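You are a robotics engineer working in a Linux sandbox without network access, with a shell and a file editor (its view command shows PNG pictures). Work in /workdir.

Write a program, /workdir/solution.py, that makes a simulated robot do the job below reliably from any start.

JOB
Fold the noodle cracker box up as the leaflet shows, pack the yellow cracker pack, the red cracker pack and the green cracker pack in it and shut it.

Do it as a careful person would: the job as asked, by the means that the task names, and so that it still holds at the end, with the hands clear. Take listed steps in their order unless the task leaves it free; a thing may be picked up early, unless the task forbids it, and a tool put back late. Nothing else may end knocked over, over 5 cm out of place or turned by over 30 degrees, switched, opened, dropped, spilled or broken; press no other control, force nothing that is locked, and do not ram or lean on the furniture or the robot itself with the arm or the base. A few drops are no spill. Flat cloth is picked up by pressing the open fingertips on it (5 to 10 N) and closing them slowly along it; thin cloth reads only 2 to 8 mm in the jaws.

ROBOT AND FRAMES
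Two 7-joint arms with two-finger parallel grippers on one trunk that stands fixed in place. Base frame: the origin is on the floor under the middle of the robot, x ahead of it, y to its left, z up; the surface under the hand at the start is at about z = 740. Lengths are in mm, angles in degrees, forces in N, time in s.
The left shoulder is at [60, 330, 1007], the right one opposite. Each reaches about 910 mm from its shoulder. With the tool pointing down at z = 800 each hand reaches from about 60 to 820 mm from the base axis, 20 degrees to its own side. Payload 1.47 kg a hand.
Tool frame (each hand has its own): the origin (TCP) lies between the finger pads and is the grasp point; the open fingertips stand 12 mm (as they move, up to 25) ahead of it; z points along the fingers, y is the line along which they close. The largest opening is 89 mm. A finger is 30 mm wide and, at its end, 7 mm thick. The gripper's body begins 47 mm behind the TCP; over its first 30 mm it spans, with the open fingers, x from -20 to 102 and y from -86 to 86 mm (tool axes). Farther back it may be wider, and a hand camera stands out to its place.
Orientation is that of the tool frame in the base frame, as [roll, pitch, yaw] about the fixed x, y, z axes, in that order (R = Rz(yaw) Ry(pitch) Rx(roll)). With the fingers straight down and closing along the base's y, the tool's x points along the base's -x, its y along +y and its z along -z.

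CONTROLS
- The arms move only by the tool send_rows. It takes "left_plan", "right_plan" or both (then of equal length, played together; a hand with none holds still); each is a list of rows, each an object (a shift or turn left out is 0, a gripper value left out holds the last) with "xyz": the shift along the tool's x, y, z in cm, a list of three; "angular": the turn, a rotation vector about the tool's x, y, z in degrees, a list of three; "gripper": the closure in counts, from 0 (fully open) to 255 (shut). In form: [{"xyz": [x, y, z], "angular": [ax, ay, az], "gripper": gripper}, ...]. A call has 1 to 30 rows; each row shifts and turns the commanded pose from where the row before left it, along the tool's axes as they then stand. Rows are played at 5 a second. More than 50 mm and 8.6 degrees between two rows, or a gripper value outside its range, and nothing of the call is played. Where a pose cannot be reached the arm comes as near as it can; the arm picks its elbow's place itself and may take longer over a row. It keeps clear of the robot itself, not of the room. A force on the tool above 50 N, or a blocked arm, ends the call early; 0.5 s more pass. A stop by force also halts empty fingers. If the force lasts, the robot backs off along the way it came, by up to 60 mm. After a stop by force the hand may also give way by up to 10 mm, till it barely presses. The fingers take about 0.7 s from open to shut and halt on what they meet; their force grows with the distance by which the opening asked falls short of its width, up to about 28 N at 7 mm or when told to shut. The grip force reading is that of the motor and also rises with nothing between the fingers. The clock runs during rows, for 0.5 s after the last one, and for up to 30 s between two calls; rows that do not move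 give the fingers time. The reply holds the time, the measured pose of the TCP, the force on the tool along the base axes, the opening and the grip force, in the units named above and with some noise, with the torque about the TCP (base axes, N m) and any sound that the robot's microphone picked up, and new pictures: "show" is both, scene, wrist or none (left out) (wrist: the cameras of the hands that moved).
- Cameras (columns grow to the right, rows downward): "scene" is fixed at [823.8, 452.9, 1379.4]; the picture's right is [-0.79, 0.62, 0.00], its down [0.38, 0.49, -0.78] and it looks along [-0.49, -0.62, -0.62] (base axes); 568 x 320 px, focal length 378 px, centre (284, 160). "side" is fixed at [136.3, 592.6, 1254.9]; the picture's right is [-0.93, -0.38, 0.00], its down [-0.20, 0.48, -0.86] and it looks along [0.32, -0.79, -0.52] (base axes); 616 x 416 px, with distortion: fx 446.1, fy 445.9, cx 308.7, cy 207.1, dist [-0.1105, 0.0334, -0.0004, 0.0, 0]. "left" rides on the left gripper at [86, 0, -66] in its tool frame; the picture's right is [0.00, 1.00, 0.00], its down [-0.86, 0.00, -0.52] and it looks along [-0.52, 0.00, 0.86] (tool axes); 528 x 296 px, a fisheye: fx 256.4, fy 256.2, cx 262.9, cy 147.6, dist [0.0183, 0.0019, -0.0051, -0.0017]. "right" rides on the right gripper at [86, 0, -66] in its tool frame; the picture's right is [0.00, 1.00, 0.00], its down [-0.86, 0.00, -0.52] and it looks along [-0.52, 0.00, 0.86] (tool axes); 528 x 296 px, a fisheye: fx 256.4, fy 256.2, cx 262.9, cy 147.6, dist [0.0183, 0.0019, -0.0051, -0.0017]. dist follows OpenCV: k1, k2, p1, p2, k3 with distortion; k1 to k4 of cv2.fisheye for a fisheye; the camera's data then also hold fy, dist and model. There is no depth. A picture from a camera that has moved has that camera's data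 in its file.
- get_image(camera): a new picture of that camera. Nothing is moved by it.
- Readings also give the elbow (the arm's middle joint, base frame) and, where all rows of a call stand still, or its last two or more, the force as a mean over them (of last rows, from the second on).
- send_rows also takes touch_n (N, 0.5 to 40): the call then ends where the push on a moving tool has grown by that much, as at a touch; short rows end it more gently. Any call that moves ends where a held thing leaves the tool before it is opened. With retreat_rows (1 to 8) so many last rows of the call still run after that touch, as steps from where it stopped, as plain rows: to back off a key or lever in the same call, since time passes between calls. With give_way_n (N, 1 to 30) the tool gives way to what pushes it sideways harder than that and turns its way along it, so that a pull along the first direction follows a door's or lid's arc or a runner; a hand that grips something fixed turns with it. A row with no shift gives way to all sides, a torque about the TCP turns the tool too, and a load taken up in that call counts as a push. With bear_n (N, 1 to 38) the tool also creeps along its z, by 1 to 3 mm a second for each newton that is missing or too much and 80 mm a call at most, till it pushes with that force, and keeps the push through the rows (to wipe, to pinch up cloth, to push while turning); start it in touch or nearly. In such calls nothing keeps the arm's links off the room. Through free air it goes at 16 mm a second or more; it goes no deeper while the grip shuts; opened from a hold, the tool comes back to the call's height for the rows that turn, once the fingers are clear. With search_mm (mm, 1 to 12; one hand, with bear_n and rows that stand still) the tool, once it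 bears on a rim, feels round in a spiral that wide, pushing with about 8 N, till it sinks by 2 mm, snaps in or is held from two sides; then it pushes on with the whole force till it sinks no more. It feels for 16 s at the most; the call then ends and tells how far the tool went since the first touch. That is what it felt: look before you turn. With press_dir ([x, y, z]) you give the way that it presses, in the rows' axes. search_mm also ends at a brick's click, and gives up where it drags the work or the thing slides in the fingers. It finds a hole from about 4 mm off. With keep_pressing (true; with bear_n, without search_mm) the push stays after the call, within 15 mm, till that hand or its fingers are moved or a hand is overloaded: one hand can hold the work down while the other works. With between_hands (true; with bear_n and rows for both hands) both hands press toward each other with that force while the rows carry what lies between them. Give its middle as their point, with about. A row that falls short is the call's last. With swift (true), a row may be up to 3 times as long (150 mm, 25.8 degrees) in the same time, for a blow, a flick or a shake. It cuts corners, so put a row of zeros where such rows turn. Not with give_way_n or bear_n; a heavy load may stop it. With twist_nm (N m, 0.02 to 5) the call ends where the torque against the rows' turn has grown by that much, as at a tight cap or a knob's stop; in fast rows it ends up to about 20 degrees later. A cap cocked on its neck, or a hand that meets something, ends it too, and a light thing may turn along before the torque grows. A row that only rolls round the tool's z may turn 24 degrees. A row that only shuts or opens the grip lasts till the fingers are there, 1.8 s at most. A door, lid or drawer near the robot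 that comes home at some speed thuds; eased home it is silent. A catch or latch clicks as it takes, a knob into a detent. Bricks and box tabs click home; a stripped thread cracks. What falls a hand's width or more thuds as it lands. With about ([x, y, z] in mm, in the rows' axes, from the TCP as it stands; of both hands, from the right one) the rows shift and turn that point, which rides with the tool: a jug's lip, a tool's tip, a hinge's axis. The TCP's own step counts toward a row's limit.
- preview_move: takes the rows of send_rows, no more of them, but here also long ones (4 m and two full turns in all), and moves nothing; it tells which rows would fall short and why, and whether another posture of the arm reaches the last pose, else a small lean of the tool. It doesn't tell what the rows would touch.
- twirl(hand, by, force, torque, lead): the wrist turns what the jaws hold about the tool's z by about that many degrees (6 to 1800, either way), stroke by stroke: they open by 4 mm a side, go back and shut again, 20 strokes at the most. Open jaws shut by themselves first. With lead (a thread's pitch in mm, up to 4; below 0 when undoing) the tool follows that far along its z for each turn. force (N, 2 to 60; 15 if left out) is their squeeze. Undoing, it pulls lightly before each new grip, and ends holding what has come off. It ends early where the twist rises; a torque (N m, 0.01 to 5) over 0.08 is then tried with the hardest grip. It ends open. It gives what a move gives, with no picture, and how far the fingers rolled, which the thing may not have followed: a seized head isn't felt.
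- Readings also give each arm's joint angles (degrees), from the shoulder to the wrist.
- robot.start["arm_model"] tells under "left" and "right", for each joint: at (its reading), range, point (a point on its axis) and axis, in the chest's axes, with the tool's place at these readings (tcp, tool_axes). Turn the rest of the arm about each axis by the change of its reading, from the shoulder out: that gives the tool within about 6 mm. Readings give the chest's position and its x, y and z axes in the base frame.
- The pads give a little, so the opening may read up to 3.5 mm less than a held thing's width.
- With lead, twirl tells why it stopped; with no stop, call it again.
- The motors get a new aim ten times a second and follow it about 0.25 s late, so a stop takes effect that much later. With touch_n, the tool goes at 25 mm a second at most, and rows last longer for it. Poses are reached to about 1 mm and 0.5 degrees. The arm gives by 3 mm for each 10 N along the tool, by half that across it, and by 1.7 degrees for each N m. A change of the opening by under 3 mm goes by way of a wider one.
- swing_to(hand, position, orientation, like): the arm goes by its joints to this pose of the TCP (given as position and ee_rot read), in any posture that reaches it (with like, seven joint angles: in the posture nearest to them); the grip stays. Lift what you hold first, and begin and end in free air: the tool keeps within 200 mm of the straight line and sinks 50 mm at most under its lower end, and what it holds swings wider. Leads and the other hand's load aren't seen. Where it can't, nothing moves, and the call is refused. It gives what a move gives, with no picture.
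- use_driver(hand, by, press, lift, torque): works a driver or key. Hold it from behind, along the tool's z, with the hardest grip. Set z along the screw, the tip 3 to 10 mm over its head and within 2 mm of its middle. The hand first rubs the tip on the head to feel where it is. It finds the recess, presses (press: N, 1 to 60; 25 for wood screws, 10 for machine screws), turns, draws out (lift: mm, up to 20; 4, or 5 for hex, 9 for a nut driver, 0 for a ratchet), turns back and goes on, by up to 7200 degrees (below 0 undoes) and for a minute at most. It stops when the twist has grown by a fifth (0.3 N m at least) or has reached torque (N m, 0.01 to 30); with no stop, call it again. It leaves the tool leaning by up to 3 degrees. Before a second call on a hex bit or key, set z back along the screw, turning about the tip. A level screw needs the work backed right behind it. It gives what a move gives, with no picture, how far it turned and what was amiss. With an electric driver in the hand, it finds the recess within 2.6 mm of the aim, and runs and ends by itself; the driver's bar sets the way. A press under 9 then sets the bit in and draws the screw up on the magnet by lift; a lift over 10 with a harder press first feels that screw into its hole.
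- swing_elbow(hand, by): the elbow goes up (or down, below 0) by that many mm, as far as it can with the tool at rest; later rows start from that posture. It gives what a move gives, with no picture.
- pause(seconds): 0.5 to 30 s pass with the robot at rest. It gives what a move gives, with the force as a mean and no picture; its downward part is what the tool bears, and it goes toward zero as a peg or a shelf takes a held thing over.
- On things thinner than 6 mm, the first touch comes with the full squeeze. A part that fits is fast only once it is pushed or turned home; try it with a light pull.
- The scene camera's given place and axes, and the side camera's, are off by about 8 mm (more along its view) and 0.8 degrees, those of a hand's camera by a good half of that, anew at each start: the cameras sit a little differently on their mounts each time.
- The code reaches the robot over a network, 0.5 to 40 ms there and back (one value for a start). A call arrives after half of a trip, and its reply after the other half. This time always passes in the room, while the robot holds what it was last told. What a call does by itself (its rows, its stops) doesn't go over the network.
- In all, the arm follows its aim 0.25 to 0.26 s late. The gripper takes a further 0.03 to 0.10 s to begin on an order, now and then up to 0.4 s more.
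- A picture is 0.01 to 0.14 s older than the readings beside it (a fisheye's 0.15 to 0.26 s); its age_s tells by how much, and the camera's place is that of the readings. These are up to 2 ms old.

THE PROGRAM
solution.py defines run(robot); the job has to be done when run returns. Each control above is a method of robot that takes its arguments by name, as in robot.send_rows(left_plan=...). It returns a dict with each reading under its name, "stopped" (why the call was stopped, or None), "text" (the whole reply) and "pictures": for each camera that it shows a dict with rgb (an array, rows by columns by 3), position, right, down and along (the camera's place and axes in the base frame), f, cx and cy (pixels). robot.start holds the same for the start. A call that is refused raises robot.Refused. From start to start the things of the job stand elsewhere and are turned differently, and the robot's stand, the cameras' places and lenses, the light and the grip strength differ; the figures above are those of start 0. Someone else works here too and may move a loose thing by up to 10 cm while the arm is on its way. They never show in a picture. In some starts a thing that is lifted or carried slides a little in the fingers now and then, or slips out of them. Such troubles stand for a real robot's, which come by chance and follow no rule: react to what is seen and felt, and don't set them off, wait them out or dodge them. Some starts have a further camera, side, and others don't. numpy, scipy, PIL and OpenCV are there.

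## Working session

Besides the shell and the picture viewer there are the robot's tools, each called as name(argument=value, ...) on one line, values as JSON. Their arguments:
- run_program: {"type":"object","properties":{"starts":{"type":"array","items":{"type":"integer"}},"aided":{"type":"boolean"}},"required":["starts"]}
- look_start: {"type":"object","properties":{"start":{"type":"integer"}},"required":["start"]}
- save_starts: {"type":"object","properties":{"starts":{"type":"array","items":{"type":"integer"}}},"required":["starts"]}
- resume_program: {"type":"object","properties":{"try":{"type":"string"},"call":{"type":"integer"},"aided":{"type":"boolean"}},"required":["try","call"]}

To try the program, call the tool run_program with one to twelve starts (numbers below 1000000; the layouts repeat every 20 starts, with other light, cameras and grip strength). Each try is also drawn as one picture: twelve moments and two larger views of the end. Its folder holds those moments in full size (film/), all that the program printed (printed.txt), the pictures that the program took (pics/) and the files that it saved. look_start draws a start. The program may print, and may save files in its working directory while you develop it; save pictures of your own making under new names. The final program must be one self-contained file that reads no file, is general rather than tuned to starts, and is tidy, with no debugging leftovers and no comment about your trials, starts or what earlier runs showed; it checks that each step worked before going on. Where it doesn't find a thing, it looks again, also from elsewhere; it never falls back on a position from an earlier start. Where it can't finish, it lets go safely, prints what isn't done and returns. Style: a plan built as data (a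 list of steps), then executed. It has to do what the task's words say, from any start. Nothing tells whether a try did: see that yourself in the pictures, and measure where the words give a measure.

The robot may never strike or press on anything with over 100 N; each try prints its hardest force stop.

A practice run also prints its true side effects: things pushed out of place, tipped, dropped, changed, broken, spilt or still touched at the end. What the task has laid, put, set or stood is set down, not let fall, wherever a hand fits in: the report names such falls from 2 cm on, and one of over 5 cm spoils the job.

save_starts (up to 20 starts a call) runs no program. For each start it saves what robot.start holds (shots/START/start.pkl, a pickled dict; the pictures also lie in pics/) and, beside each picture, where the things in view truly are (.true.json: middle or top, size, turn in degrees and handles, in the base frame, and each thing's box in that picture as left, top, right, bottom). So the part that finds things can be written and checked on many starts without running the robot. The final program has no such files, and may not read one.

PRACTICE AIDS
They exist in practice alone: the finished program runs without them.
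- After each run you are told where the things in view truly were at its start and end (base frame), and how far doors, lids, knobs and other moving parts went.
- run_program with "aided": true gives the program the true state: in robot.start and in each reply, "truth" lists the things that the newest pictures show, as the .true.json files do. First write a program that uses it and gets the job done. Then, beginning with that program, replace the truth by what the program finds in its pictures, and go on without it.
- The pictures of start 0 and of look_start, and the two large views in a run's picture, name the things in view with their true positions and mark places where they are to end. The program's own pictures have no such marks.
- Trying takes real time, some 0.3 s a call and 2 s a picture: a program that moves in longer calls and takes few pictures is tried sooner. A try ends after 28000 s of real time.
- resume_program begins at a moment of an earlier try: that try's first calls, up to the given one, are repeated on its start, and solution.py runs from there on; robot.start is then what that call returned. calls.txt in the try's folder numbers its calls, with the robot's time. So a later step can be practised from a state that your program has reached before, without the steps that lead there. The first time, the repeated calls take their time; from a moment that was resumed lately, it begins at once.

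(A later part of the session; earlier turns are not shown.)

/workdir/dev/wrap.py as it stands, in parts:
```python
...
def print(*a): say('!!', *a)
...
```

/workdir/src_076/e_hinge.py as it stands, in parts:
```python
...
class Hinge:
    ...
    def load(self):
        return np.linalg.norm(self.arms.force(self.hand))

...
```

```bash
cd /workdir; sed -n 400,750p src/f_job.py; ls runs/078_start276/pics/*.png | tail -22 | xargs -n1 basename | tr '\n' ' '; cat dev/sheet.py
```

```text
        self.hold_down(FLOOR_HOLD, lookout)

        def pose(angle, width):
            lean, radius = angle / 3, INNER_Y - FRONT_Y
            return down(0, FRONT_Y + radius * cos(angle) - 18 * sin(lean),
                        CARD / 2 + radius * sin(angle) + 18 * cos(lean), 0, width, (0, -lean))

        self.arms.reach('left', down(0, 150, 75, 0, 60), down(0, 148, 19.5, 0, 60), step=20)
        self.arms.go('left', pose(0, 30), pose(0, 0), step=4, settle=2)
        check(self.arms.width('left') > 1.5, 'the inner wall is not in the fingers')
        self.arms.go('left', *[pose(angle, 0) for angle in (10, 20, 30, 40, 50, 60, 45, 30)],
                     pose(30, 70), step=8, settle=2)
        self.folds.update({'front wall': 24, 'inner wall': 67})
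        self.look('left', lookout, 'front wall')
        self.check_fold('front wall', 12)

    def roll_inner_wall(self):
        """The outer finger holds the front wall up; the inner one takes the inner wall round."""
        arms, angle, radius = self.arms, self.folds['front wall'], INNER_Y - FRONT_Y
        behind = FRONT_Y + radius * cos(angle) + 10
        low = min(radius * sin(angle) - 6, 36)
        arms.travel('left', front_pad(behind + 2, 75, 3, 70), self.headroom)
        arms.reach('left', front_pad(behind, low, 3, 70), step=15)
        way = [front_pad(FRONT_Y + radius * cos(t), radius * sin(t) - 9, 3, 70)
               for t in (28, 36, 44, 52) if t > angle]
        arms.go('left', *way, front_pad(min(108, behind), 37, 3, 70), front_pad(90.5, 36, 3, 70),
                front_pad(91.5, 36, 52, 70), step=8)
        for height, lean, width in ((36.3, 49, 46.5), (39.4, 40, 40.8), (39.9, 28, 37.5), (36.7, 16, 34.2),
                                    (31, 6, 30.9), (26, 0, 27.5), (21, 0, 22), (18, 0, 17), (17, 0, 13.4)):
            arms.go('left', front_pad(89, height, lean, width), step=4, sweep=5)
            check(arms.force('left')[2] < 22, 'the inner wall jams on an ear')
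        arms.go('left', front_pad(89, 16, 0, 10), front_pad(83, 16, 0, 0), settle=3)
        for height in (11, 10, 9, 8):
            arms.go('left', front_pad(83, height, 0, 0), step=2, settle=8)
            if arms.width('left') < 13:
                return
        raise Trouble('the inner wall does not close on the ears')

    def press_tabs_home(self):
        """The right hand presses the wall top flat while the left one guides the inner wall."""
        arms, self.holding = self.arms, None
        arms.rise('right', 35)
        arms.rise('right', 95)
        arms.resync('left')
        guide = arms.aimed('left')
        thumb = down(-66, guide.tip[1] + 2.5, 56.5, 90, 0, (-18, 6))
        arms.go('right', down(-40, -110, 100, -90), down(-80, -90, 100, 90))
        arms.reach('right', shifted(thumb, (-14, -45, 22)), shifted(thumb, Z * 7))
        arms.go('right', thumb, step=3)
        arms.heard, depth = '', 0

        def press(width):
            nonlocal depth
            depth += np.clip((42 - np.linalg.norm(arms.force('right'))) / 5, -1, 3)
            arms.move({'left': [at_height(guide, max(guide.tip[2] - 0.8 * depth, 4))._replace(width=width)],
                       'right': [shifted(thumb, vec(-0.2, -0.3, -1) * depth)]}, step=2, settle=1)

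        for width in [7.5] * 8 + [0] * 3 + [7.5] * 2:
            press(width)
            if 'click' in arms.heard:
                break
        for _ in range(3):
            press(13)
        arms.pause(2)
        arms.go('right', thumb, shifted(thumb, (-10, -45, 6)), down(-80, -110, 100, 90), step=20)
        return 'click' in arms.heard

    def lock_front_wall(self):
        """The sides have to stand upright: leaning out they stop the inner wall, leaning in the wall top."""
        lookout = down(20, 150, 125, 0, 60)
        self.hold_down(FLOOR_HOLD, lookout, 'front wall')
        for name in ('near side', 'far side'):
            self.arms.go('left', down(0, 125, self.headroom + 10, 90, 44))      # round the holding hand
            self.pinch_side(name)
            self.withdraw('left')
        unlocked = {**self.folds, 'front wall': 52, 'wall top': 25, 'inner wall': 80}, set(self.loose)
        try:
            self.roll_inner_wall()
            clicked = self.press_tabs_home()
            if not clicked:
                self.arms.grip('left', 70)
            self.let_go()
            self.folds.update(LOCKED_FRONT)
            self.loose -= set(LOCKED_FRONT)
            self.look('left', lookout, 'front wall')
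            check(self.folds['front wall'] > (70 if clicked else 78), 'the tabs are not in their slots')
        except Trouble:
            self.folds, self.loose = unlocked
            raise
        self.folds.update(LOCKED_FRONT)
        self.loose -= set(LOCKED_FRONT)
        self.locked = True

    def firm_front_wall(self):
        """Press the wall top flat, which drives the tabs fully home; each pinch of the wall eases them up."""
        arms, pose = self.arms, down(0, FRONT_Y, 58, -90, 0, (0, -3))
        self.clear_hands()
        arms.reach('left', at_height(pose, 110), pose, step=20)
        arms.keep_pressing('left', 38)
        arms.pause(8)
        check(abs(arms.actual('left').tip[2] - 50) < 3, 'the finger does not bear on a flat wall top')
        self.let_go()

    def make_room_for_lid(self):
        """Move the box as far to the left as the packs allow, so that the left hand reaches the lid."""
        self.arms.travel('left', self.in_base(*PACK_LOOKOUTS[1]), 250, settle=1)
        view = self.view('left')
        for colour in PACK_COLOURS:
            self.see_pack(view, colour, 120)
        self.set_station(WORK_X + 7, np.clip(self.free_y(124), -140, -50))

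    def raise_back_wall(self):
        """Swing the back wall up and crease the lid, holding them by the near wing."""
        arms = self.arms
        self.pinch_front(52, 25)
        arms.raise_elbow('left', inside=15)
        self.look('right', down(-105, -190, 130 if self.headroom < 200 else 230, 90, 70))

        def pose(back_wall, lid, width):
            tip = on_lid(back_wall, lid, 75, 16) - X * (LID_X + 8 * (width > 50))
            return Pose(tip, ori(90, (0, back_wall + lid - 35)), width)

        start = self.folds['back wall'], self.folds['lid']
        above = shifted(pose(*start, 70), on_lid(*start, 75, 70) - on_lid(*start, 75, 16))
        for goal in (above._replace(axes=ori(90, (0, sum(start) - 18))), above, pose(*start, 70)):
            arms.go('right', goal, step=20)
            arms.raise_elbow('right', outside=20)
        arms.reach('right', pose(*start, 70))
        arms.go('right', pose(*start, 30), pose(*start, 0), step=3, settle=3)
        check(arms.width('right') > 1.5, 'the wing is not in the fingers')
        self.headroom = 240
        self.loose.update(('back wall', 'lid'))
        for angle in range(10, 91, 10):     # in short calls, within which the elbow stays in its place
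            if angle > start[0]:
                arms.go('right', pose(angle, start[1] * (90 - angle) / 90, 0), step=12)
        arms.pause(1)
        self.folds.update(OPEN_LID)
        arms.go('right', *[pose(angle, 92 - angle, 0) for angle in (80, 70, 60, 50, 42, 36)],
                step=10, settle=10)
        arms.go('right', pose(42, 46, 0), pose(47, 30, 0), step=12)
        arms.go('right', pose(47, 30, 30), pose(47, 30, 70), step=5, settle=2)
        self.withdraw('left')
        arms.go('right', shifted(pose(47, 30, 70), (0, 45, 25)))
        self.let_go()
        arms.swing('right', LID_LOOKOUT, LID_LOOKOUT_JOINTS)
        self.look('right', LID_LOOKOUT, 'lid')
        check(self.slope() > 42, 'the lid does not stay up')

    def over_pack(self, colour, height, width):
        """The left hand above a pack, its camera as nearly toward the box as the wrist allows."""
        pack = self.packs[colour]
        middle = outward('left', down(*pack.origin, 0))
        camera = min((c for c in (pack.heading, pack.heading + 180) if abs(wrap(c - middle)) < 160),
                     key=lambda c: abs(wrap(c + 100)))
        return self.arms.from_base(down(*pack.origin + Z * height, camera, width))

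    def look_at_packs(self, colours):
        """The places of these packs in the box, as x, y and turn."""
        self.arms.travel('left', down(0, PACK_Y, 125, -90, 70), 110, settle=1)
        view, places = self.view('left'), []
        for colour in colours:
            check(self.see_pack(view, colour, 60), f'the {colour} pack does not lie in the box')
            x, y, _ = self.arms.frame.from_base(self.packs[colour].origin)
            places.append((x, y, wrap(self.packs[colour].heading - self.arms.frame.heading - 90, 180)))
        return places

    def clear_of_pack(self, colour):
        """Take the box away from a pack that lies too close beside it for the fingers."""
        pack, frame = self.packs[colour], self.arms.frame
        fingers = frame.from_base(pack.to_base([(x, y, 0) for x in (-15, 15) for y in (-50, 50)]))
        if not self.in_box(pack) and np.any(np.all(abs(fingers[:, :2]) < (SIDE_X + 5, FRONT_Y + 5), axis=1)):
            self.station = frame.moved(*35 * unit((frame.origin - pack.origin)[:2]), 0, 0)
            self.move_box()
            raise Trouble(f'the {colour} pack lay too close to the box')

    def pick_pack(self, colour, grip):
        """Take a pack with the fingertips this high up its sides; gives the pose it was taken in."""
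        arms, height = self.arms, 135
        for _ in range(6):
            expected = self.packs[colour]
            arms.travel('left', self.over_pack(colour, height, 62), 60, settle=1)
            if not self.see_pack(self.view('left'), colour, 120):
                self.search_packs([colour])
            if np.linalg.norm(self.packs[colour].origin - expected.origin) > 25:
                height = 135
            elif height > 60:
                height = 55
            else:
                break
        self.clear_of_pack(colour)
        arms.reach('left', self.over_pack(colour, 55, 62))
        self.lower('left', self.over_pack(colour, 14, 62), f'the fingers do not fit over the {colour} pack',
                   touch=6)
        arms.grip('left', 55)
        arms.go('left', self.over_pack(colour, grip, 55), touch=6)
        arms.grip('left', 44, settle=4)
        pose = arms.aimed('left')
        if not 47 < arms.width('left') < 56:
            arms.grip('left', 70)
            raise Trouble(f'the {colour} pack is not in the fingers')
        return pose

    def set_down(self, pose, leeway):
        """Lower what the left hand holds till it lies, within this of the pose, and let go of it."""
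        arms = self.arms
        if arms.go('left', shifted(pose, Z * 6), touch=8, carrying=True):
            arms.go('left', shifted(pose, -Z), step=2, touch=4, carrying=True)
        check(arms.actual('left').tip[2] < pose.tip[2] + leeway, 'the pack does not go in')
        arms.grip('left', 57, settle=3)
        arms.rise('left', 70)

    def carry_pack(self, colour, taken, slot):
        """Carry the pack low, lift it over the wall, and see how it lies in the fingers."""
        arms = self.arms
        over, way = shifted(slot, Z * 62), [shifted(taken, Z * 34)]
        if taken.tip[1] > 215:
            part = (taken.tip[1] - 190) / (taken.tip[1] - slot.tip[1])
            way.append(over._replace(tip=way[0].tip + (slot.tip - taken.tip) * (part, part, 0)))
        arms.go('left', *way, at_height(way[-1], over.tip[2]), over, step=25, settle=1, carrying=True)
        check(arms.width('left') > 47, f'the {colour} pack has slipped out')
        arms.catch_up('left')
        expected = Frame(*arms.frame.to_base((slot.tip[0], PACK_Y, CARD + 62)), arms.frame.heading + 90)
        place, share = fit_pack(self.view('left'), colour, expected)
        if share > 0.6:
            slid = arms.frame.from_base(place.origin)[1] - PACK_Y
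            slot = shifted(slot, -Y * slid)
        arms.go('left', at_height(slot, over.tip[2]), carrying=True)
        self.set_down(slot, 15)

    def put_pack(self, colour, x):
        """Lay a pack in the box at this x; one that does not go in is put back where it was."""
        arms = self.arms
        self.clear_hands()
        self.look('left', down(30, 110, 135, 0, 62))
        taken = self.pick_pack(colour, 11 if x == 0 else 7)
        grip = arms.to_base(taken).tip[2] - self.packs[colour].origin[2]
        try:
            self.carry_pack(colour, taken, down(x, PACK_Y, CARD + grip, -90, 44))
        except Trouble:
            if arms.width('left') > 47:
                arms.rise('left', taken.tip[2] + 70)
                arms.reach('left', at_height(taken, arms.aimed('left').tip[2]))
                self.set_down(taken, np.inf)
            raise
        self.packs[colour] = Frame(*arms.frame.to_base((x, PACK_Y, CARD)), arms.frame.heading + 90)
        (at_x, at_y, turned), = self.look_at_packs([colour])
        check(abs(at_x - x) < 10 and abs(at_y - PACK_Y) < 14 and abs(turned) < 7,
              f'the {colour} pack lies askew')

    def spread_packs(self, *colours):
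        """Open the fingers between two packs, to make room for the third."""
        arms = self.arms
        self.look('left', down(30, 110, 135, 0, 62))
        places = self.look_at_packs(colours)
        pose = down(np.mean([x for x, _, _ in places]), PACK_Y, 17, -90)
        arms.reach('left', at_height(pose, 60), at_height(pose, 30))
        self.lower('left', pose, 'the fingers do not fit between the packs')
        arms.go('left', *[down(0, PACK_Y, 17, -90, width) for width in (20, 35, 45, 54, 62)], settle=3)
        places = self.look_at_packs(colours)
        check(all(abs(x) > 60 for x, _, _ in places), 'the packs are not far enough apart')

    def arrange_packs(self, *colours):
        """Draw the packs together in the middle of the box, out of the way of the wings and the flap."""
        arms = self.arms
        self.look('left', down(30, 110, 135, 0, 62))
        for last in (False, False, False, True):
            places = np.array(self.look_at_packs(colours))[:, :2]
            shifts = [(x, PACK_Y) for x in (0, -PACK_PITCH, PACK_PITCH)] - places
            if np.all(abs(shifts) < (8 if last else 4)):
                return
            check(not last, 'the packs cannot be drawn into their places')
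            for (x, y), shift in zip(places, np.clip(shifts, -24, 24)):
                if max(abs(shift)) > 3:
                    pose = down(np.clip(x, -58, 58), y, CARD + PACK[2] + 2.5, -90)
                    arms.reach('left', at_height(pose, 60))
                    self.lower('left', pose, 'the packs do not lie flat')
                    arms.drag('left', 5, vec(*shift, 0) + 1.5 * unit(vec(*shift, 0)))
                    arms.rise('left', 60)
            self.find_box('left', down(30, 110, 135, 0, 62))

    def bring_box_forward(self):
        self.set_station(*SHUTTING_PLACE)

    def tuck_wings(self):
        """Both hands squeeze the wings in, and take the lid down by them."""
        arms, start = self.arms, (self.folds['back wall'], self.folds['lid'])

        def both(*stages, **options):
            """A stage: the two folds, half the gap between the hands, their place on the wings, a shift."""
            ways = {hand: [] for hand in HANDS}
            for back_wall, lid, x, inside, shift in stages:
                for hand, sign in zip(HANDS, (1, -1)):
                    lean = np.interp(back_wall + lid, (60, 110), (5, 13))
                    beside = vec(sign * (x + 14.5 * cos(lean)), 0, -14.5 * sin(lean))
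                    tip = on_lid(back_wall, lid, 125, inside) + beside + shift
                    ways[hand].append(Pose(tip, ori(180, (sign * lean, 0)), 0))
            arms.move(ways, **options)

        ahead = on_lid(*start, 125, 18)[1] + 60
        arms.travel('left', down(100, 60, self.headroom, 0), self.headroom)
        arms.travel('left', down(140, ahead + 10, 205, 180), 205)
        both((*start, 135, 18, (0, 55, 20)), settle=1)
        arms.catch_up(*HANDS)
        both((*start, 131, 18, 0), step=20)
        both((*start, 117, 18, 0), (*start, 107, 21, 0), (*start, 93, 23, 0), step=5, settle=2)
        check(arms.force('left')[0] > 2.5 and arms.force('right')[0] < -2.5,
              'the wings are not between the hands')
        both(*[(back_wall, lid, 93, 23, Y * lead) for back_wall, lid, lead in (
            (42, 38, 0), (48, 50, 0), (57, 51, 2), (65, 52, 6), (74, 53, 12), (82, 54, 18),
            (90, 56, 22), (90, 64, 22), (90, 71, 22), (90, 78, 22)) if back_wall + lid > sum(start)], step=6)
        both((90, 78, 102, 23, Y * 22), (90, 78, 125, 23, (0, 22, 5)), (90, 78, 130, 23, (0, 22, 60)),
             step=10)
        arms.frame = arms.frame.moved(*arms.frame.axes @ Y * 18, 0)
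        self.folds.update({'back wall': 90, 'lid': 80, 'near wing': 89, 'far wing': 89,
                           'near back ear': 90, 'far back ear': 90})
        self.loose = {'back wall', 'lid'}
        arms.travel('left', down(100, 135, 200, 180), 200)

    def shut_lid(self):
        """Tuck the wings in, then press the lid down, which takes its flap in behind the front wall."""
        arms = self.arms
        self.clear_hands()
        self.look('right', LID_LOOKOUT, 'lid')
        if self.slope() < 110:
            self.tuck_wings()
            self.look('right', TOP_LOOKOUT, 'lid')
        else:
            arms.go('left', down(90, 200, self.headroom, 0))
        check(self.slope() > 130, 'the wings have not gone in')
        way = [down(-20, *on_lid(90, lid, 130, 0.3)[1:], 180)
               for lid in np.linspace(min(self.slope() - 102, 68), 90, 4)]
        arms.travel('right', way[0], self.headroom)
        check(arms.go('right', *way, step=5, settle=5, touch=20) or arms.actual('right').tip[2] < 53,
              'something keeps the lid from shutting')
        self.folds.update({'back wall': 90, 'lid': 90})
        self.look('right', TOP_LOOKOUT, 'lid')
        check(self.slope() > 174, 'the lid stands ajar')

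    def see_shut(self):
        """Look at the lid and at both wings; a lid that has come up is pressed down again."""
        self.look('left', down(70, 60, 150, 0, 70), 'far wing')
        self.clear_hands()
        self.look('right', TOP_LOOKOUT, 'near wing', 'lid')
        if self.slope() < 174:
            self.shut_lid()
        for name in ('near wing', 'far wing'):
            self.check_fold(name, 75)
652_left.png 654_left.png 663_left.png 672_left.png 678_left.png 683_left.png 685_left.png 693_left.png 702_left.png 708_left.png 711_left.png 718_left.png 724_left.png 729_left.png 731_left.png 746_left.png 750_left.png 755_left.png 765_left.png 769_left.png 781_left.png 786_left.png import sys,glob,cv2,numpy as np
run,k,sc=sys.argv[1],int(sys.argv[2]),float(sys.argv[3])
ims=[]
for n in sys.argv[4:]:
    f=glob.glob(f'/workdir/runs/{run}/pics/{int(n):03d}_*.png')[0]
    im=cv2.resize(cv2.imread(f),None,fx=sc,fy=sc,interpolation=cv2.INTER_CUBIC); cv2.putText(im,n,(5,18),0,0.6,(0,255,255),2); ims.append(im)
while len(ims)%k: ims.append(ims[0]*0)
cv2.imwrite('/workdir/pics/v.png',np.vstack([np.hstack(ims[i:i+k]) for i in range(0,len(ims),k)]))
```

```bash
cd /workdir; python3 dev/sheet.py 078_start276 3 0.8 711 718 724 729 731 746 750 755 765; sed -n 652,708p runs/078_start276/calls.txt | head -0; python3 - <<'P'
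import json
for n in (711,718,724,729,731,746,750,755,765,769,781,786):
    d=json.load(open(f'/workdir/runs/078_start276/pics/{n}_left.json'))
    print(n,{k:(d[k] if k in('position','along','right') else None) for k in ('position','along','right')})
P
cat dev/wrap.py; cat dev/dry.py | head -60; ls dev
```

```text
711 {'position': [403.3, -191.6, 950.2], 'along': [-0.0378, 0.515, -0.8564], 'right': [-0.997, -0.0777, -0.0027]}
718 {'position': [405.5, -191.0, 949.8], 'along': [-0.0388, 0.5168, -0.8552], 'right': [-0.9971, -0.0764, -0.0009]}
724 {'position': [506.3, 13.1, 959.7], 'along': [-0.5145, -0.0444, -0.8563], 'right': [0.0797, -0.9968, 0.0037]}
729 {'position': [611.4, 1.1, 964.2], 'along': [0.2579, 0.4468, -0.8567], 'right': [-0.8653, 0.5013, 0.0009]}
731 {'position': [619.3, -2.6, 881.4], 'along': [0.2668, 0.4411, -0.8568], 'right': [-0.8561, 0.5167, -0.0006]}
746 {'position': [509.2, -12.6, 1016.2], 'along': [-0.5219, -0.0432, -0.8519], 'right': [0.0777, -0.9969, 0.0029]}
750 {'position': [507.1, 15.7, 960.3], 'along': [-0.5076, -0.0372, -0.8608], 'right': [0.0769, -0.997, -0.0022]}
755 {'position': [619.5, 0.1, 958.3], 'along': [0.2621, 0.4411, -0.8584], 'right': [-0.8552, 0.5183, 0.0051]}
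765 {'position': [509.5, -12.3, 1015.5], 'along': [-0.5116, -0.04, -0.8583], 'right': [0.0739, -0.9972, 0.0024]}
769 {'position': [506.7, 14.3, 962.3], 'along': [-0.5185, -0.0452, -0.8539], 'right': [0.0803, -0.9967, 0.004]}
781 {'position': [509.6, -15.3, 1017.8], 'along': [-0.5162, -0.0403, -0.8555], 'right': [0.0777, -0.997, 0.0001]}
786 {'position': [506.6, 16.9, 960.8], 'along': [-0.5126, -0.0435, -0.8575], 'right': [0.0782, -0.9969, 0.0039]}

# ======================= development wrapper =======================
import pickle, sys, traceback, time
np.set_printoptions(suppress=True, precision=1, linewidth=250)
_LOG = open('log.txt', 'a')
def say(*a): _LOG.write(' '.join(map(str, a)) + '\n'); _LOG.flush()
_TN = {'right side':'near side','left side':'far side','right front ear':'near front ear','left front ear':'far front ear','front wall':'front wall','wall top':'wall top','inner wall':'inner wall','right back ear':'near back ear','left back ear':'far back ear','back wall':'back wall','lid':'lid','right lid wing':'near wing','left lid wing':'far wing','lid flap':'flap'}
_SH = dict(zip(_TN.values(), 'NS FS NFE FFE FW WT IW NBE FBE BW LID NW FWG FL'.split()))
class _D: n = 0; clock = 0; folds = {}; fresh = set(); frame = None; packs = {}; tilt = 0; views = []; job = None; states = {}; hist = []
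def _take(rep):
    _D.clock = rep.get('clock', _D.clock); _D.fresh = set()
    for t in rep.get('truth') or []:
        n = t['name'].replace('noodle cracker box ', '')
        if n in _TN and 'now' in t: _D.folds[_TN[n]] = t['now']; _D.fresh.add(_TN[n])
        if t['name'] == 'noodle cracker box': _D.frame = Frame(*t['centre'][:2], 740, t['yaw'] % 360 - 180); _D.tilt = t['tilt']
        if t['name'].endswith('cracker pack'): _D.packs[t['name'].split()[0]] = (Frame(*t['centre'][:2], t['centre'][2] - 10, t['yaw']), t['tilt'])
def _where():
    f = [s for s in traceback.extract_stack() if s.name not in ('move','go','reach','call','rise','grip','travel','pause','catch_up','_where','send','<lambda>','both','view','_view','_find_box','press')]
    return f"{f[-1].name[:11]}:{f[-1].lineno}"
def _truth(a):
    if not _D.frame: return ''
    return f" box{a.frame.from_base(_D.frame.origin)[:2]}{wrap(_D.frame.heading - a.frame.heading):.0f}" + (f"/{_D.tilt}" if _D.tilt else '') + ' ' + ' '.join(f"{_SH[k]}{'=' if k in _D.fresh else '?'}{_D.folds[k]:.0f}" for k in _SH if abs(_D.folds.get(k, 0)) > 0.6 and not (_D.job.locked and k in LOCKED_FRONT and k != 'wall top'))
_call = Arms.call
def call(self, control, **kw):
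    _call(self, control, **kw); _D.n += 1; r = self.reply; _take(r)
    hs = [h for h in HANDS if h + '_plan' in kw or kw.get('hand') == h] or HANDS
    line = f"{_D.n:3d} {_D.clock:4.0f} {_where():16s}" + ''.join(f" {h[0].upper()}{self.actual(h).tip} F{self.force(h)} w{self.width(h):.0f}" for h in hs) + _truth(self)
    for h in hs:
        q = np.array(r[h + '_joint angles']); m = np.minimum(q - [-175,-116,-175,-3,-175,-95,-175], [175,118,175,181,175,178,175] - q)
        if m.min() < 4: line += f' {h[0]}j{m.argmin() + 1}={q[m.argmin()]}'
        if control == 'swing_elbow' or (q[1] < -44 and abs(q[2]) < 90) or abs(q[5]) < 9: line += f' {h[0]}q{q[:6].round().astype(int)}'
    for k in r:
        if 'out of reach' in k and control != 'swing_elbow': line += ' REACH ' + k[:5] + str(r[k])[:90]
    if r.get('stopped'): line += ' STOP' + r['stopped'][10:70]
    if r.get('heard'): line += ' HEARD ' + r['heard']
    if r['right_elbow'][1] < -445 or r['left_elbow'][1] > 520: line += f" ELBOW {r['left_elbow'][1]:.0f} {r['right_elbow'][1]:.0f}"
    if 'leant' in r['text']: line += ' LEANT ' + re.search(r'.*leant.*', r['text']).group(0)
    if 'raise_back' in line and 'right' in hs: line += f" rq{np.round(r['right_joint angles'][:3]).astype(int)}"
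    if control == 'swing_elbow' and 'ELBOW' not in line: return
    say(line)
Arms.call = call
_view0 = Arms.view
class _R:
    def __init__(s, r): s.r = r; s.start = r.start; s.Refused = r.Refused
    def __getattr__(s, k): return getattr(s.r, k)
    def get_image(s, **kw):
        rep = s.r.get_image(**kw); _D.n += 1; _take(rep); return rep
def _view(self, hand, mount):
    v = _view0(self, hand, mount); j = _D.job
    p = dict(v.picture); p['rgb'] = cv2.imencode('.png', np.asarray(p['rgb']))[1]
    T = lambda f: f and (*f.origin, f.heading)
    _D.views.append(dict(n=_D.n, where=_where(), hand=hand, picture=p, blobs=v.blobs, mount=mount, frame=T(self.frame), folds=dict(j.folds), loose=sorted(j.loose), tframe=T(_D.frame), tfolds=dict(_D.folds), fresh=set(_D.fresh), tpacks={c: (T(f), t) for c, (f, t) in _D.packs.items()}, packs={c: T(f) for c, f in j.packs.items()}))
    return v
Arms.view = _view
_measure = measure_box
def measure_box(view, frame, folds, loose, unsure):
    t0 = time.time(); fit = _measure(view, frame, folds, loose, unsure); _D.views[-1]['unsure'] = unsure
    try: return _judge(view, frame, fit, loose, unsure, t0)
    except Exception: say('!! wrapper', traceback.format_exc()); return fit
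def _judge(view, frame, fit, loose, unsure, t0):
    line = f"  V{len(_D.views) - 1} {view.hand[0]} share {fit.share:.2f} n{fit.count} {time.time() - t0:.1f}s"
    bad = False
    if _D.frame:
        e = _D.frame.from_base(fit.frame.origin)[:2]; a = wrap(fit.frame.heading - _D.frame.heading); line += f" err{e}{a:.1f}"
        bad = np.abs(e).max() > (5 if view.calibrated else 14) or abs(a) > 2.5 or fit.share <= 0.5
    for name in loose:
        if name in unsure or name in ('back wall', 'lid') or (name.endswith(' side') and 'front wall' in unsure):
            t = _D.folds.get(name) if name in _D.fresh else None
            off = t is not None and abs(t - fit.folds[name]) > (12 if name == 'inner wall' else 7); bad |= off
            line += f" {_SH[name]}{'*' * (name in unsure)}{fit.folds[name]:.0f}" + (f"({t:.0f})" if t is not None else '') + '!' * bool(off)
    say(line + ' BAD' * bool(bad))
    if bad and CRUTCH:
        return Fit(Frame(*_D.frame.origin[:2], frame.origin[2], _D.frame.heading), {**fit.folds, **{k: _D.folds[k] for k in _D.fresh}}, 1, 100)
    return fit
_fit_box = fit_box
def fit_box(views, *a, **k):
    fit = _fit_box(views, *a, **k)
    if len(views) > 1 and _D.frame: say(f"  CAL {len(views)} share {fit.share:.2f} n{fit.count} err{_D.frame.from_base(fit.frame.origin)[:2]}{wrap(fit.frame.heading - _D.frame.heading):.1f}", a[3])
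    return fit
_fit_pack = fit_pack; _depth = [0]
_find_pack = find_pack
def _pack_line(tag, colour, f, extra=''):
    t = _D.packs.get(colour)
    say(f"  V{len(_D.views) - 1} {tag} {colour} " + ('none' if not f else f"at{_D.job.arms.frame.from_base(f.origin)}" + (f" err{t[0].from_base(f.origin)}{wrap(f.heading - t[0].heading, 180):.1f} tilt{t[1]}" if t else '')) + extra)
def find_pack(view, colour, middle, reach):
    _depth[0] += 1; f = _find_pack(view, colour, middle, reach); _depth[0] -= 1
    if not f or reach > 200: _pack_line('find', colour, f)
    return f
def fit_pack(view, colour, frame):
    f, s = _fit_pack(view, colour, frame)
    if not _depth[0]: _pack_line('fit', colour, f, f' share {s:.2f}')
    return f, s
def _state(j):
    T = lambda f: f and (*f.origin, f.heading)
    return dict(mounts=j.mounts, folds=dict(j.folds), loose=set(j.loose), station=T(j.station), holding=j.holding and tuple(j.holding) if isinstance(j.holding, tuple) else j.holding, locked=j.locked, headroom=j.headroom, packs={c: T(f) for c, f in j.packs.items()}, frame=T(j.arms.frame), aim={h: tuple(p) for h, p in j.arms.aim.items()}, pos=j.arms.reply['left_position'], q=j.arms.reply['right_joint angles'], n=_D.n, tfolds=dict(_D.folds))
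def _restore(j, s):
    F = lambda t: t and Frame(*t)
    j.mounts, j.folds, j.loose, j.station, j.locked, j.headroom = s['mounts'], s['folds'], s['loose'], F(s['station']), s['locked'], s['headroom']
    j.holding = Hold(*s['holding']) if isinstance(s['holding'], tuple) else s['holding']
    j.packs = {c: F(t) for c, t in s['packs'].items()}; j.arms.frame = F(s['frame']); j.arms.aim = {h: Pose(*p) for h, p in s['aim'].items()}; _D.n = s['n']; _D.folds.update(s['tfolds'])
def _save(): pickle.dump(dict(views=_D.views, states=_D.states), open('log.pkl', 'wb'))
_init = Job.__init__
def _job_init(self, robot):
    _init(self, _R(robot)); _D.job = self; _take(robot.start)
    if robot.start['clock'] > 1:
        import glob
        best = min(((np.abs(np.subtract(s['pos'], robot.start['left_position'])).sum() + np.abs(np.subtract(s['q'], robot.start['right_joint angles'])).sum(), k, i, s)
                    for i, f in enumerate(sorted(glob.glob(f'/workdir/runs/{RESUME}*/log.pkl'))) for k, s in pickle.load(open(f, 'rb'))['states'].items() if abs(s['clock'] - robot.start['clock']) < 8), key=lambda t: t[:3])
        _restore(self, best[3]); _take(robot.start); say('resumed at step', best[1], 'mismatch', best[0])
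        PLAN[:] = [s for s in PLAN if _ALL.index(s) >= best[1]]
Job.__init__ = _job_init
_ALL = list(PLAN); PLAN[:] = PLAN[:LAST + 1]
_attempt = attempt
def attempt(job, goal, *rest):
    k = [s[0] for s in _ALL].index(goal); _D.states[k] = dict(_state(job), clock=_D.clock); _save()
    say(f"## {k} {goal} call {_D.n} t {_D.clock:.0f} frame {job.arms.frame.origin} {job.arms.frame.heading:.1f}" + _truth(job.arms))
    return _attempt(job, goal, *rest)
_print = print
def print(*a): say('!!', *a)
_run = run
def run(robot):
    try: _run(robot)
    except Exception: say('!! CRASH', traceback.format_exc())
    try:
        j = _D.job; _D.states[LAST + 1] = dict(_state(j), clock=_D.clock); _save()
        say('## end', f'{_D.clock:.0f}', _truth(j.arms), {c: (j.arms.frame.from_base(f.origin), t) for c, (f, t) in _D.packs.items()}, 'mounts', j.mounts)
    except Exception: say('!! CRASH', traceback.format_exc())
import sys,glob,pickle,json,os,traceback
os.chdir('/tmp')
B={}; exec(open('/workdir/dev/base.py').read(),B)
exec('\n'.join(open(f).read() for f in sorted(glob.glob('/workdir/src/*.py'))))
np.set_printoptions(suppress=True,precision=0,linewidth=200)
S=int(sys.argv[1]); st=pickle.load(open(f'/workdir/shots/{S}/start.pkl','rb'))
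T={}
for f in glob.glob(f'/workdir/shots/{S}/pics/*.true.json'):
    d=json.load(open(f)); d=d if isinstance(d,list) else d.get('things',d)
    for t in d: T[t['name']]=t
class Fake:
    class Refused(Exception): pass
    def __init__(s):
        s.start=st; s.p={h:vec(*st[h+'_position']) for h in HANDS}; s.R={h:B['Rrpy'](st[h+'_ee_rot']) for h in HANDS}; s.w={h:88.6 for h in HANDS}; s.t=0; s.press=set(); s.n=0; s.pics=0
        s.kin={h:B['Kin'](st['arm_model'][h],vec(*st['chest position'])) for h in HANDS}; s.said=set(); s.goal=''; s.rr={}
    def rep(s):
        s.n+=1; r={'stopped':None,'clock':s.t,'heard':'click'}
        for h in HANDS:
            r.update({h+'_position':list(s.p[h]),h+'_ee_rot':B['rpy'](s.R[h]),h+'_grip_width':s.w[h],h+"_wrist_force":[0,0,4], h+"_elbow":SHOULDER[h]})
            if h in s.press: r[h+'_still pressing with']=24
        return r
    def chk(s,h):
        q,e=s.kin[h].ik(s.p[h],s.R[h]); rng=s.kin[h].rng; m=np.minimum(q-rng[:,0],rng[:,1]-q); key=(s.goal,h)
        r=np.linalg.norm(s.kin[h].fk(q)[2][5]-s.kin[h].pt[0]); s.rr.setdefault(h,[]).append(r)
        if (e>1 or m.min()<2 or abs(q[5])<9) and key not in s.said: s.said.add(key); print('   IK',s.goal,h,s.p[h],'err',round(e,1),q)
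        w={k:s.p[k]-s.R[k][:,2]*200 for k in HANDS}; d=np.linalg.norm(w['left']-w['right'])
        if d<138 and (s.goal,'d') not in s.said: s.said.add((s.goal,'d')); print('   close',s.goal,round(d))
    def send_rows(s,left_plan=None,right_plan=None,**kw):
        for h,pl in (('left',left_plan),('right',right_plan)):
            if pl is None: continue
            assert 1<=len(pl)<=30; s.press.discard(h); json.dumps(pl)
            for i,r in enumerate(pl):
                x=vec(*r.get('xyz',(0,0,0)))*10; a=vec(*r.get('angular',(0,0,0))); assert np.linalg.norm(x)<=50 and np.linalg.norm(a)<=8.6,(x,a)
                s.p[h]=s.p[h]+s.R[h]@x; s.R[h]=s.R[h]@turn(a)
                if 'gripper' in r: s.w[h]=52 if r['gripper']==128 else 88.7-0.348*r['gripper']
                if i%4==3 or i==len(pl)-1: s.chk(h)
            if kw.get('keep_pressing'): s.press.add(h)
        s.t+=0.5+0.2*len(left_plan or right_plan); return s.rep()
    def swing_to(s,hand,position,orientation,like): s.p[hand]=vec(*position); s.R[hand]=B['Rrpy'](orientation); return s.rep()
    def pause(s,seconds): s.t+=seconds; return s.rep()
    def get_image(s,camera): s.pics+=1; return {'pictures':{camera:st['pictures'][camera]}}
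R=Fake(); J=[]
def check(c,m):
    if not c: print('      (check)',m)
b=T['noodle cracker box']
search_box=lambda v,f,*a:Frame(*b['centre'][:2],740,b['yaw']%360-180)
fit_box=lambda v,f,folds,*a:Fit(f,folds,1,200)
def measure_box(v,f,folds,loose,unsure):
    folds=dict(folds)
    if 'pry' in J: J.remove('pry')
    return Fit(f,folds,1,200)
_pry=Hinge.pry
def pry(s): _pry(s); return 15
Hinge.pry=pry; Hinge.push=Hinge.load=lambda s:15
def find_pack(v,c,m,r):
    t=T.get(c+' cracker pack'); return job.packs.get(c) or Frame(*t['centre'][:2],740,t['yaw'])
fit_pack=lambda v,c,f:(f,1)
job=Job(R)
for goal,act,*a in PLAN:
    R.goal=goal[:28]; t=R.t; act(job,*a)
base.py
cam.py
col.py
dry.py
e1.py
e10.py
e11.py
e12.py
e13.py
e14.py
e15.py
e16.py
e17.py
e18.py
e19.py
e2.py
e20.py
e21.py
e22.py
e23.py
e24.py
e25.py
e26.py
e27.py
e28.py
e29.py
e3.py
e4.py
e5.py
e6.py
e7.py
e8.py
e9.py
edge.py
ev.py
ev2.py
ev3.py
evp.py
evs.py
evs2.py
h.py
inject.py
lay.py
maps.py
maps2.py
p68.py
p69.py
prims.py
sheet.py
sub.py
t1.py
t2.py
t3.py
t4.py
t5.py
t6.py
view.py
vp.py
vp2.py
vp3.py
vt.py
wrap.py
x1.py
x2.py
x20.py
x3.py
xbase.py
```

View /workdir/pics/v.png

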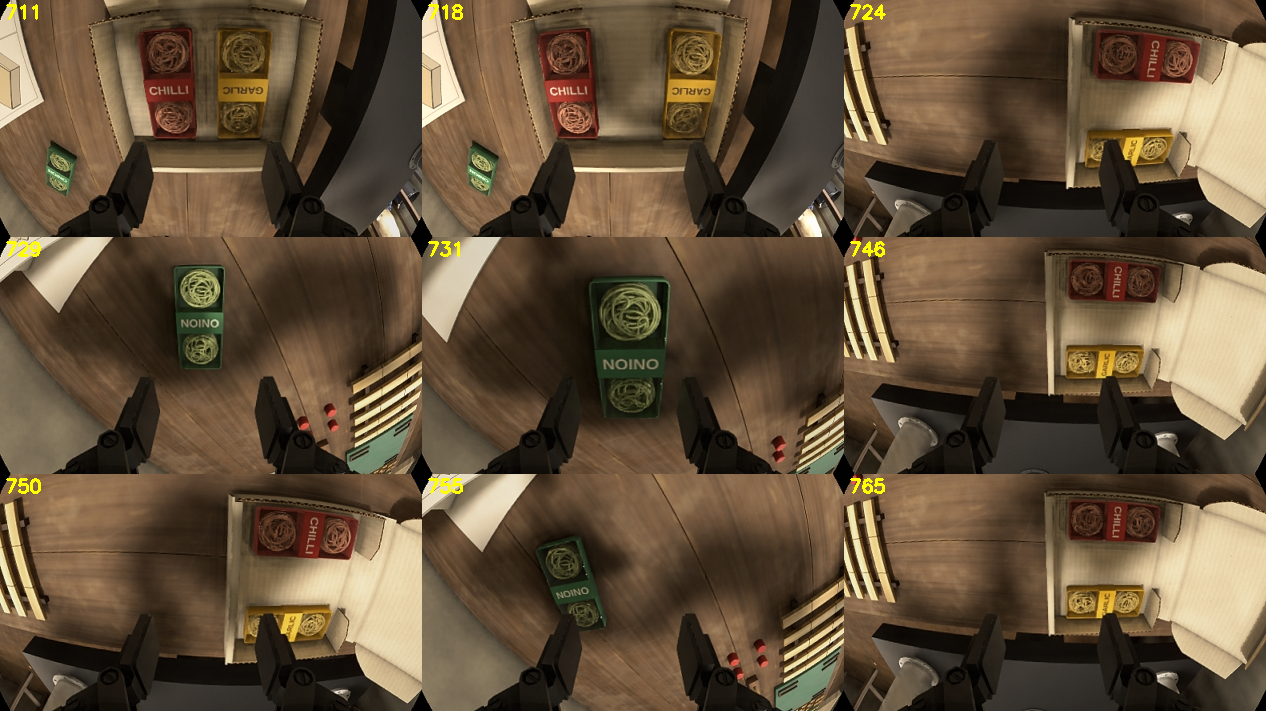

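```bash
cd /workdir; sed -n 1,200p dev/base.py | grep -n "class Kin" -A42; ls shots | tr '\n' ' '; python3 - <<'P'
import glob,json,numpy as np
for S in range(100,120):
    T={}
    for f in glob.glob(f'/workdir/shots/{S}/pics/*.true.json'):
        d=json.load(open(f)); d=d if isinstance(d,list) else d.get('things',d)
        for t in d: T[t['name']]=t
    s=f'{S%20:2d}'
    for c in ('yellow','red','green'):
        t=T.get(c+' cracker pack')
        if t:
            p=np.array(t['centre'][:2]); s+=f' | {c[0]} {p[0]:.0f},{p[1]:.0f} yaw {t["yaw"]:4.0f} r{np.linalg.norm(p-(60,330)):.0f}'
    for n in ('box leaflet','noodle cracker box'):
        t=T.get(n)
        if t: s+=f' | {n[:6]} {t["centre"][0]:.0f},{t["centre"][1]:.0f} {t["yaw"]:.0f}'
    print(s)
P
```

```text
32:class Kin:
33-    def __init__(s,m,chest):
34-        s.at=V(*m['at']); s.pt=np.array(m['point'])+chest; s.ax=np.array(m['axis']); s.rng=np.array(m['range'])
35-        s.tcp=V(*m['tcp'])+chest; s.R=np.array(m['tool_axes']).T
36-    def fk(s,q):
37-        R=np.eye(3); t=np.zeros(3); pts=[]; axs=[]
38-        for p,a,d in zip(s.pt,s.ax,q-s.at):
39-            pts.append(R@p+t); axs.append(R@a); Q=rot(a,d); t=t+R@(p-Q@p); R=R@Q
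40-        return R@s.tcp+t,R@s.R,np.array(pts),np.array(axs)
41-    def ik(s,p,R,j3=0,q=None):
42-        if q is None:
43-            q=V(0,10,j3,110,0,70,0); d=(p-R[:,2]*247-s.pt[0]); q[0]=np.degrees(np.arctan2(d[1],d[0]))*np.sign(s.ax[0][2])-j3
44-            R0=s.fk(q)[1]; q[6]=((split(R)[0]-split(R0)[0]+180)%360-180)*np.sign(s.ax[6][2])
45-        q=q.copy()
46-        for i in range(60):
47-            t,Rq,pts,axs=s.fk(q); e=np.r_[p-t,rv(R@Rq.T)*300]
48-            if np.linalg.norm(e)<0.05: break
49-            J=np.hstack([np.cross(axs,t-pts),axs*300]).T; J[:,2]=0
50-            dq=np.degrees(J.T@np.linalg.solve(J@J.T+100*np.eye(6),e)); q+=dq*min(1,15/abs(dq).max())
51-            q[6]=(q[6]+180)%360-180; q[:6]=np.clip(q[:6],s.rng[:6,0],s.rng[:6,1])
52-        return q,float(np.linalg.norm(e))
53-class Bot:
54-    def __init__(s, robot):
55-        s.r=robot; s.n=0; s.both=False; s.truth={}; s.pics=[]; s.hist=[]
56-        s.o=V(0,0,740); s.B=np.eye(3); s.w={}
57-        s.take(robot.start)
58-        st=robot.start if 'arm_model' in robot.start else pickle.load(open('/workdir/shots/2/start.pkl','rb'))
59-        s.kin={h:Kin(st['arm_model'][h],V(*st['chest position'])) for h in HANDS}
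60-        s.cp={h:s.p[h].copy() for h in HANDS}; s.cR={h:s.R[h].copy() for h in HANDS}
61-        s.cw={h:s.w[h] for h in HANDS}
62-    def take(s, rep):
63-        for t in rep.get('truth',[]): s.truth[t['name'].replace('noodle cracker ','').replace('box ','')]=t
64-        s.fresh={t['name'].replace('noodle cracker ','').replace('box ','') for t in rep.get('truth',[])}
65-        if 'left_position' not in rep: return
66-        s.last=rep
67-        s.p={h:V(*rep[h+'_position']) for h in HANDS}
68-        s.R={h:Rrpy(rep[h+'_ee_rot']) for h in HANDS}
69-        s.w={h:rep[h+'_grip_width'] for h in HANDS}
70-        s.F={h:V(*rep.get(h+'_mean force',rep[h+'_wrist_force'])) for h in HANDS}
71-    def frame(s,x,y,a): s.o=V(x,y,740); s.B=RZ(a)
72-    def true_frame(s):
73-        t=s.truth['box']; s.frame(t['centre'][0],t['centre'][1],(t['yaw']%360)-180)
74-    def tip(s,h): return s.B.T@(s.p[h]+s.R[h][:,2]*tipz(s.w[h])-s.o)
0 1 10 100 101 102 103 104 105 106 107 108 109 11 110 111 112 113 114 115 116 117 118 119 12 13 14 15 16 17 18 19 2 3 4 5 6 7 8 9  0 | y 365,56 yaw  -15 r410 | r 417,181 yaw   22 r387 | g 625,97 yaw -157 r611 | noodle 450,-268 148
 1 | y 407,53 yaw   23 r444 | r 385,191 yaw  -15 r353 | g 566,61 yaw -132 r573 | noodle 388,-211 -177
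 2 | y 332,180 yaw   -6 r311 | r 356,298 yaw -158 r298 | g 537,257 yaw   62 r483 | box le 712,-77 -93 | noodle 431,-72 -174
 3 | y 263,73 yaw  -82 r328 | r 305,209 yaw  159 r273 | g 536,188 yaw  -54 r497 | noodle 397,-180 -180
 4 | y 310,179 yaw   14 r292 | r 342,297 yaw -143 r284 | g 585,274 yaw -114 r528 | noodle 373,-91 171
 5 | y 352,91 yaw -175 r377 | r 407,201 yaw -161 r370 | g 579,80 yaw  115 r576 | noodle 482,-188 149
 6 | y 319,173 yaw   17 r303 | r 379,285 yaw   -4 r322 | g 598,301 yaw  -51 r539 | noodle 472,-82 170
 7 | y 428,85 yaw  -17 r442 | r 396,205 yaw   39 r358 | g 612,215 yaw  131 r564 | box le 722,-151 -93 | noodle 412,-139 169
 8 | y 308,95 yaw -164 r342 | r 255,237 yaw  -78 r216 | g 452,246 yaw -174 r401 | box le 744,-19 -88 | noodle 500,-138 -176
 9 | y 324,42 yaw   26 r391 | r 296,214 yaw  -11 r263 | g 497,177 yaw   52 r463 | box le 721,-199 -74 | noodle 413,-184 158
10 | y 296,74 yaw  -15 r348 | r 264,200 yaw  -85 r242 | g 550,171 yaw  -65 r515 | box le 715,-230 -106 | noodle 372,-185 -170
11 | y 398,75 yaw -178 r423 | r 385,222 yaw  165 r342 | g 568,142 yaw   18 r542 | noodle 437,-174 170
12 | y 407,103 yaw   -6 r415 | r 405,223 yaw  162 r361 | g 589,224 yaw   23 r540 | noodle 395,-134 177
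13 | y 351,81 yaw   90 r383 | r 474,85 yaw -102 r481 | g 282,88 yaw  -91 r328 | noodle 404,-216 -158
14 | y 330,118 yaw   -5 r343 | r 374,245 yaw  128 r325 | g 598,181 yaw  -95 r558 | noodle 487,-131 171
15 | y 431,118 yaw   27 r427 | r 444,223 yaw   10 r399 | g 588,81 yaw  -61 r584 | noodle 499,-191 173
16 | y 389,67 yaw -162 r421 | r 371,185 yaw   14 r343 | g 663,73 yaw -121 r655 | noodle 454,-158 -159
17 | y 418,78 yaw  178 r438 | r 353,172 yaw   -6 r333 | g 571,149 yaw  103 r542 | noodle 403,-192 -166
18 | y 344,33 yaw   25 r411 | r 386,220 yaw    4 r344 | g 566,-1 yaw  -86 r605 | noodle 442,-292 148
19 | y 357,48 yaw    2 r410 | r 306,154 yaw  -17 r302 | g 552,100 yaw   29 r543 | box le 715,-222 -85 | noodle 370,-202 -171
```

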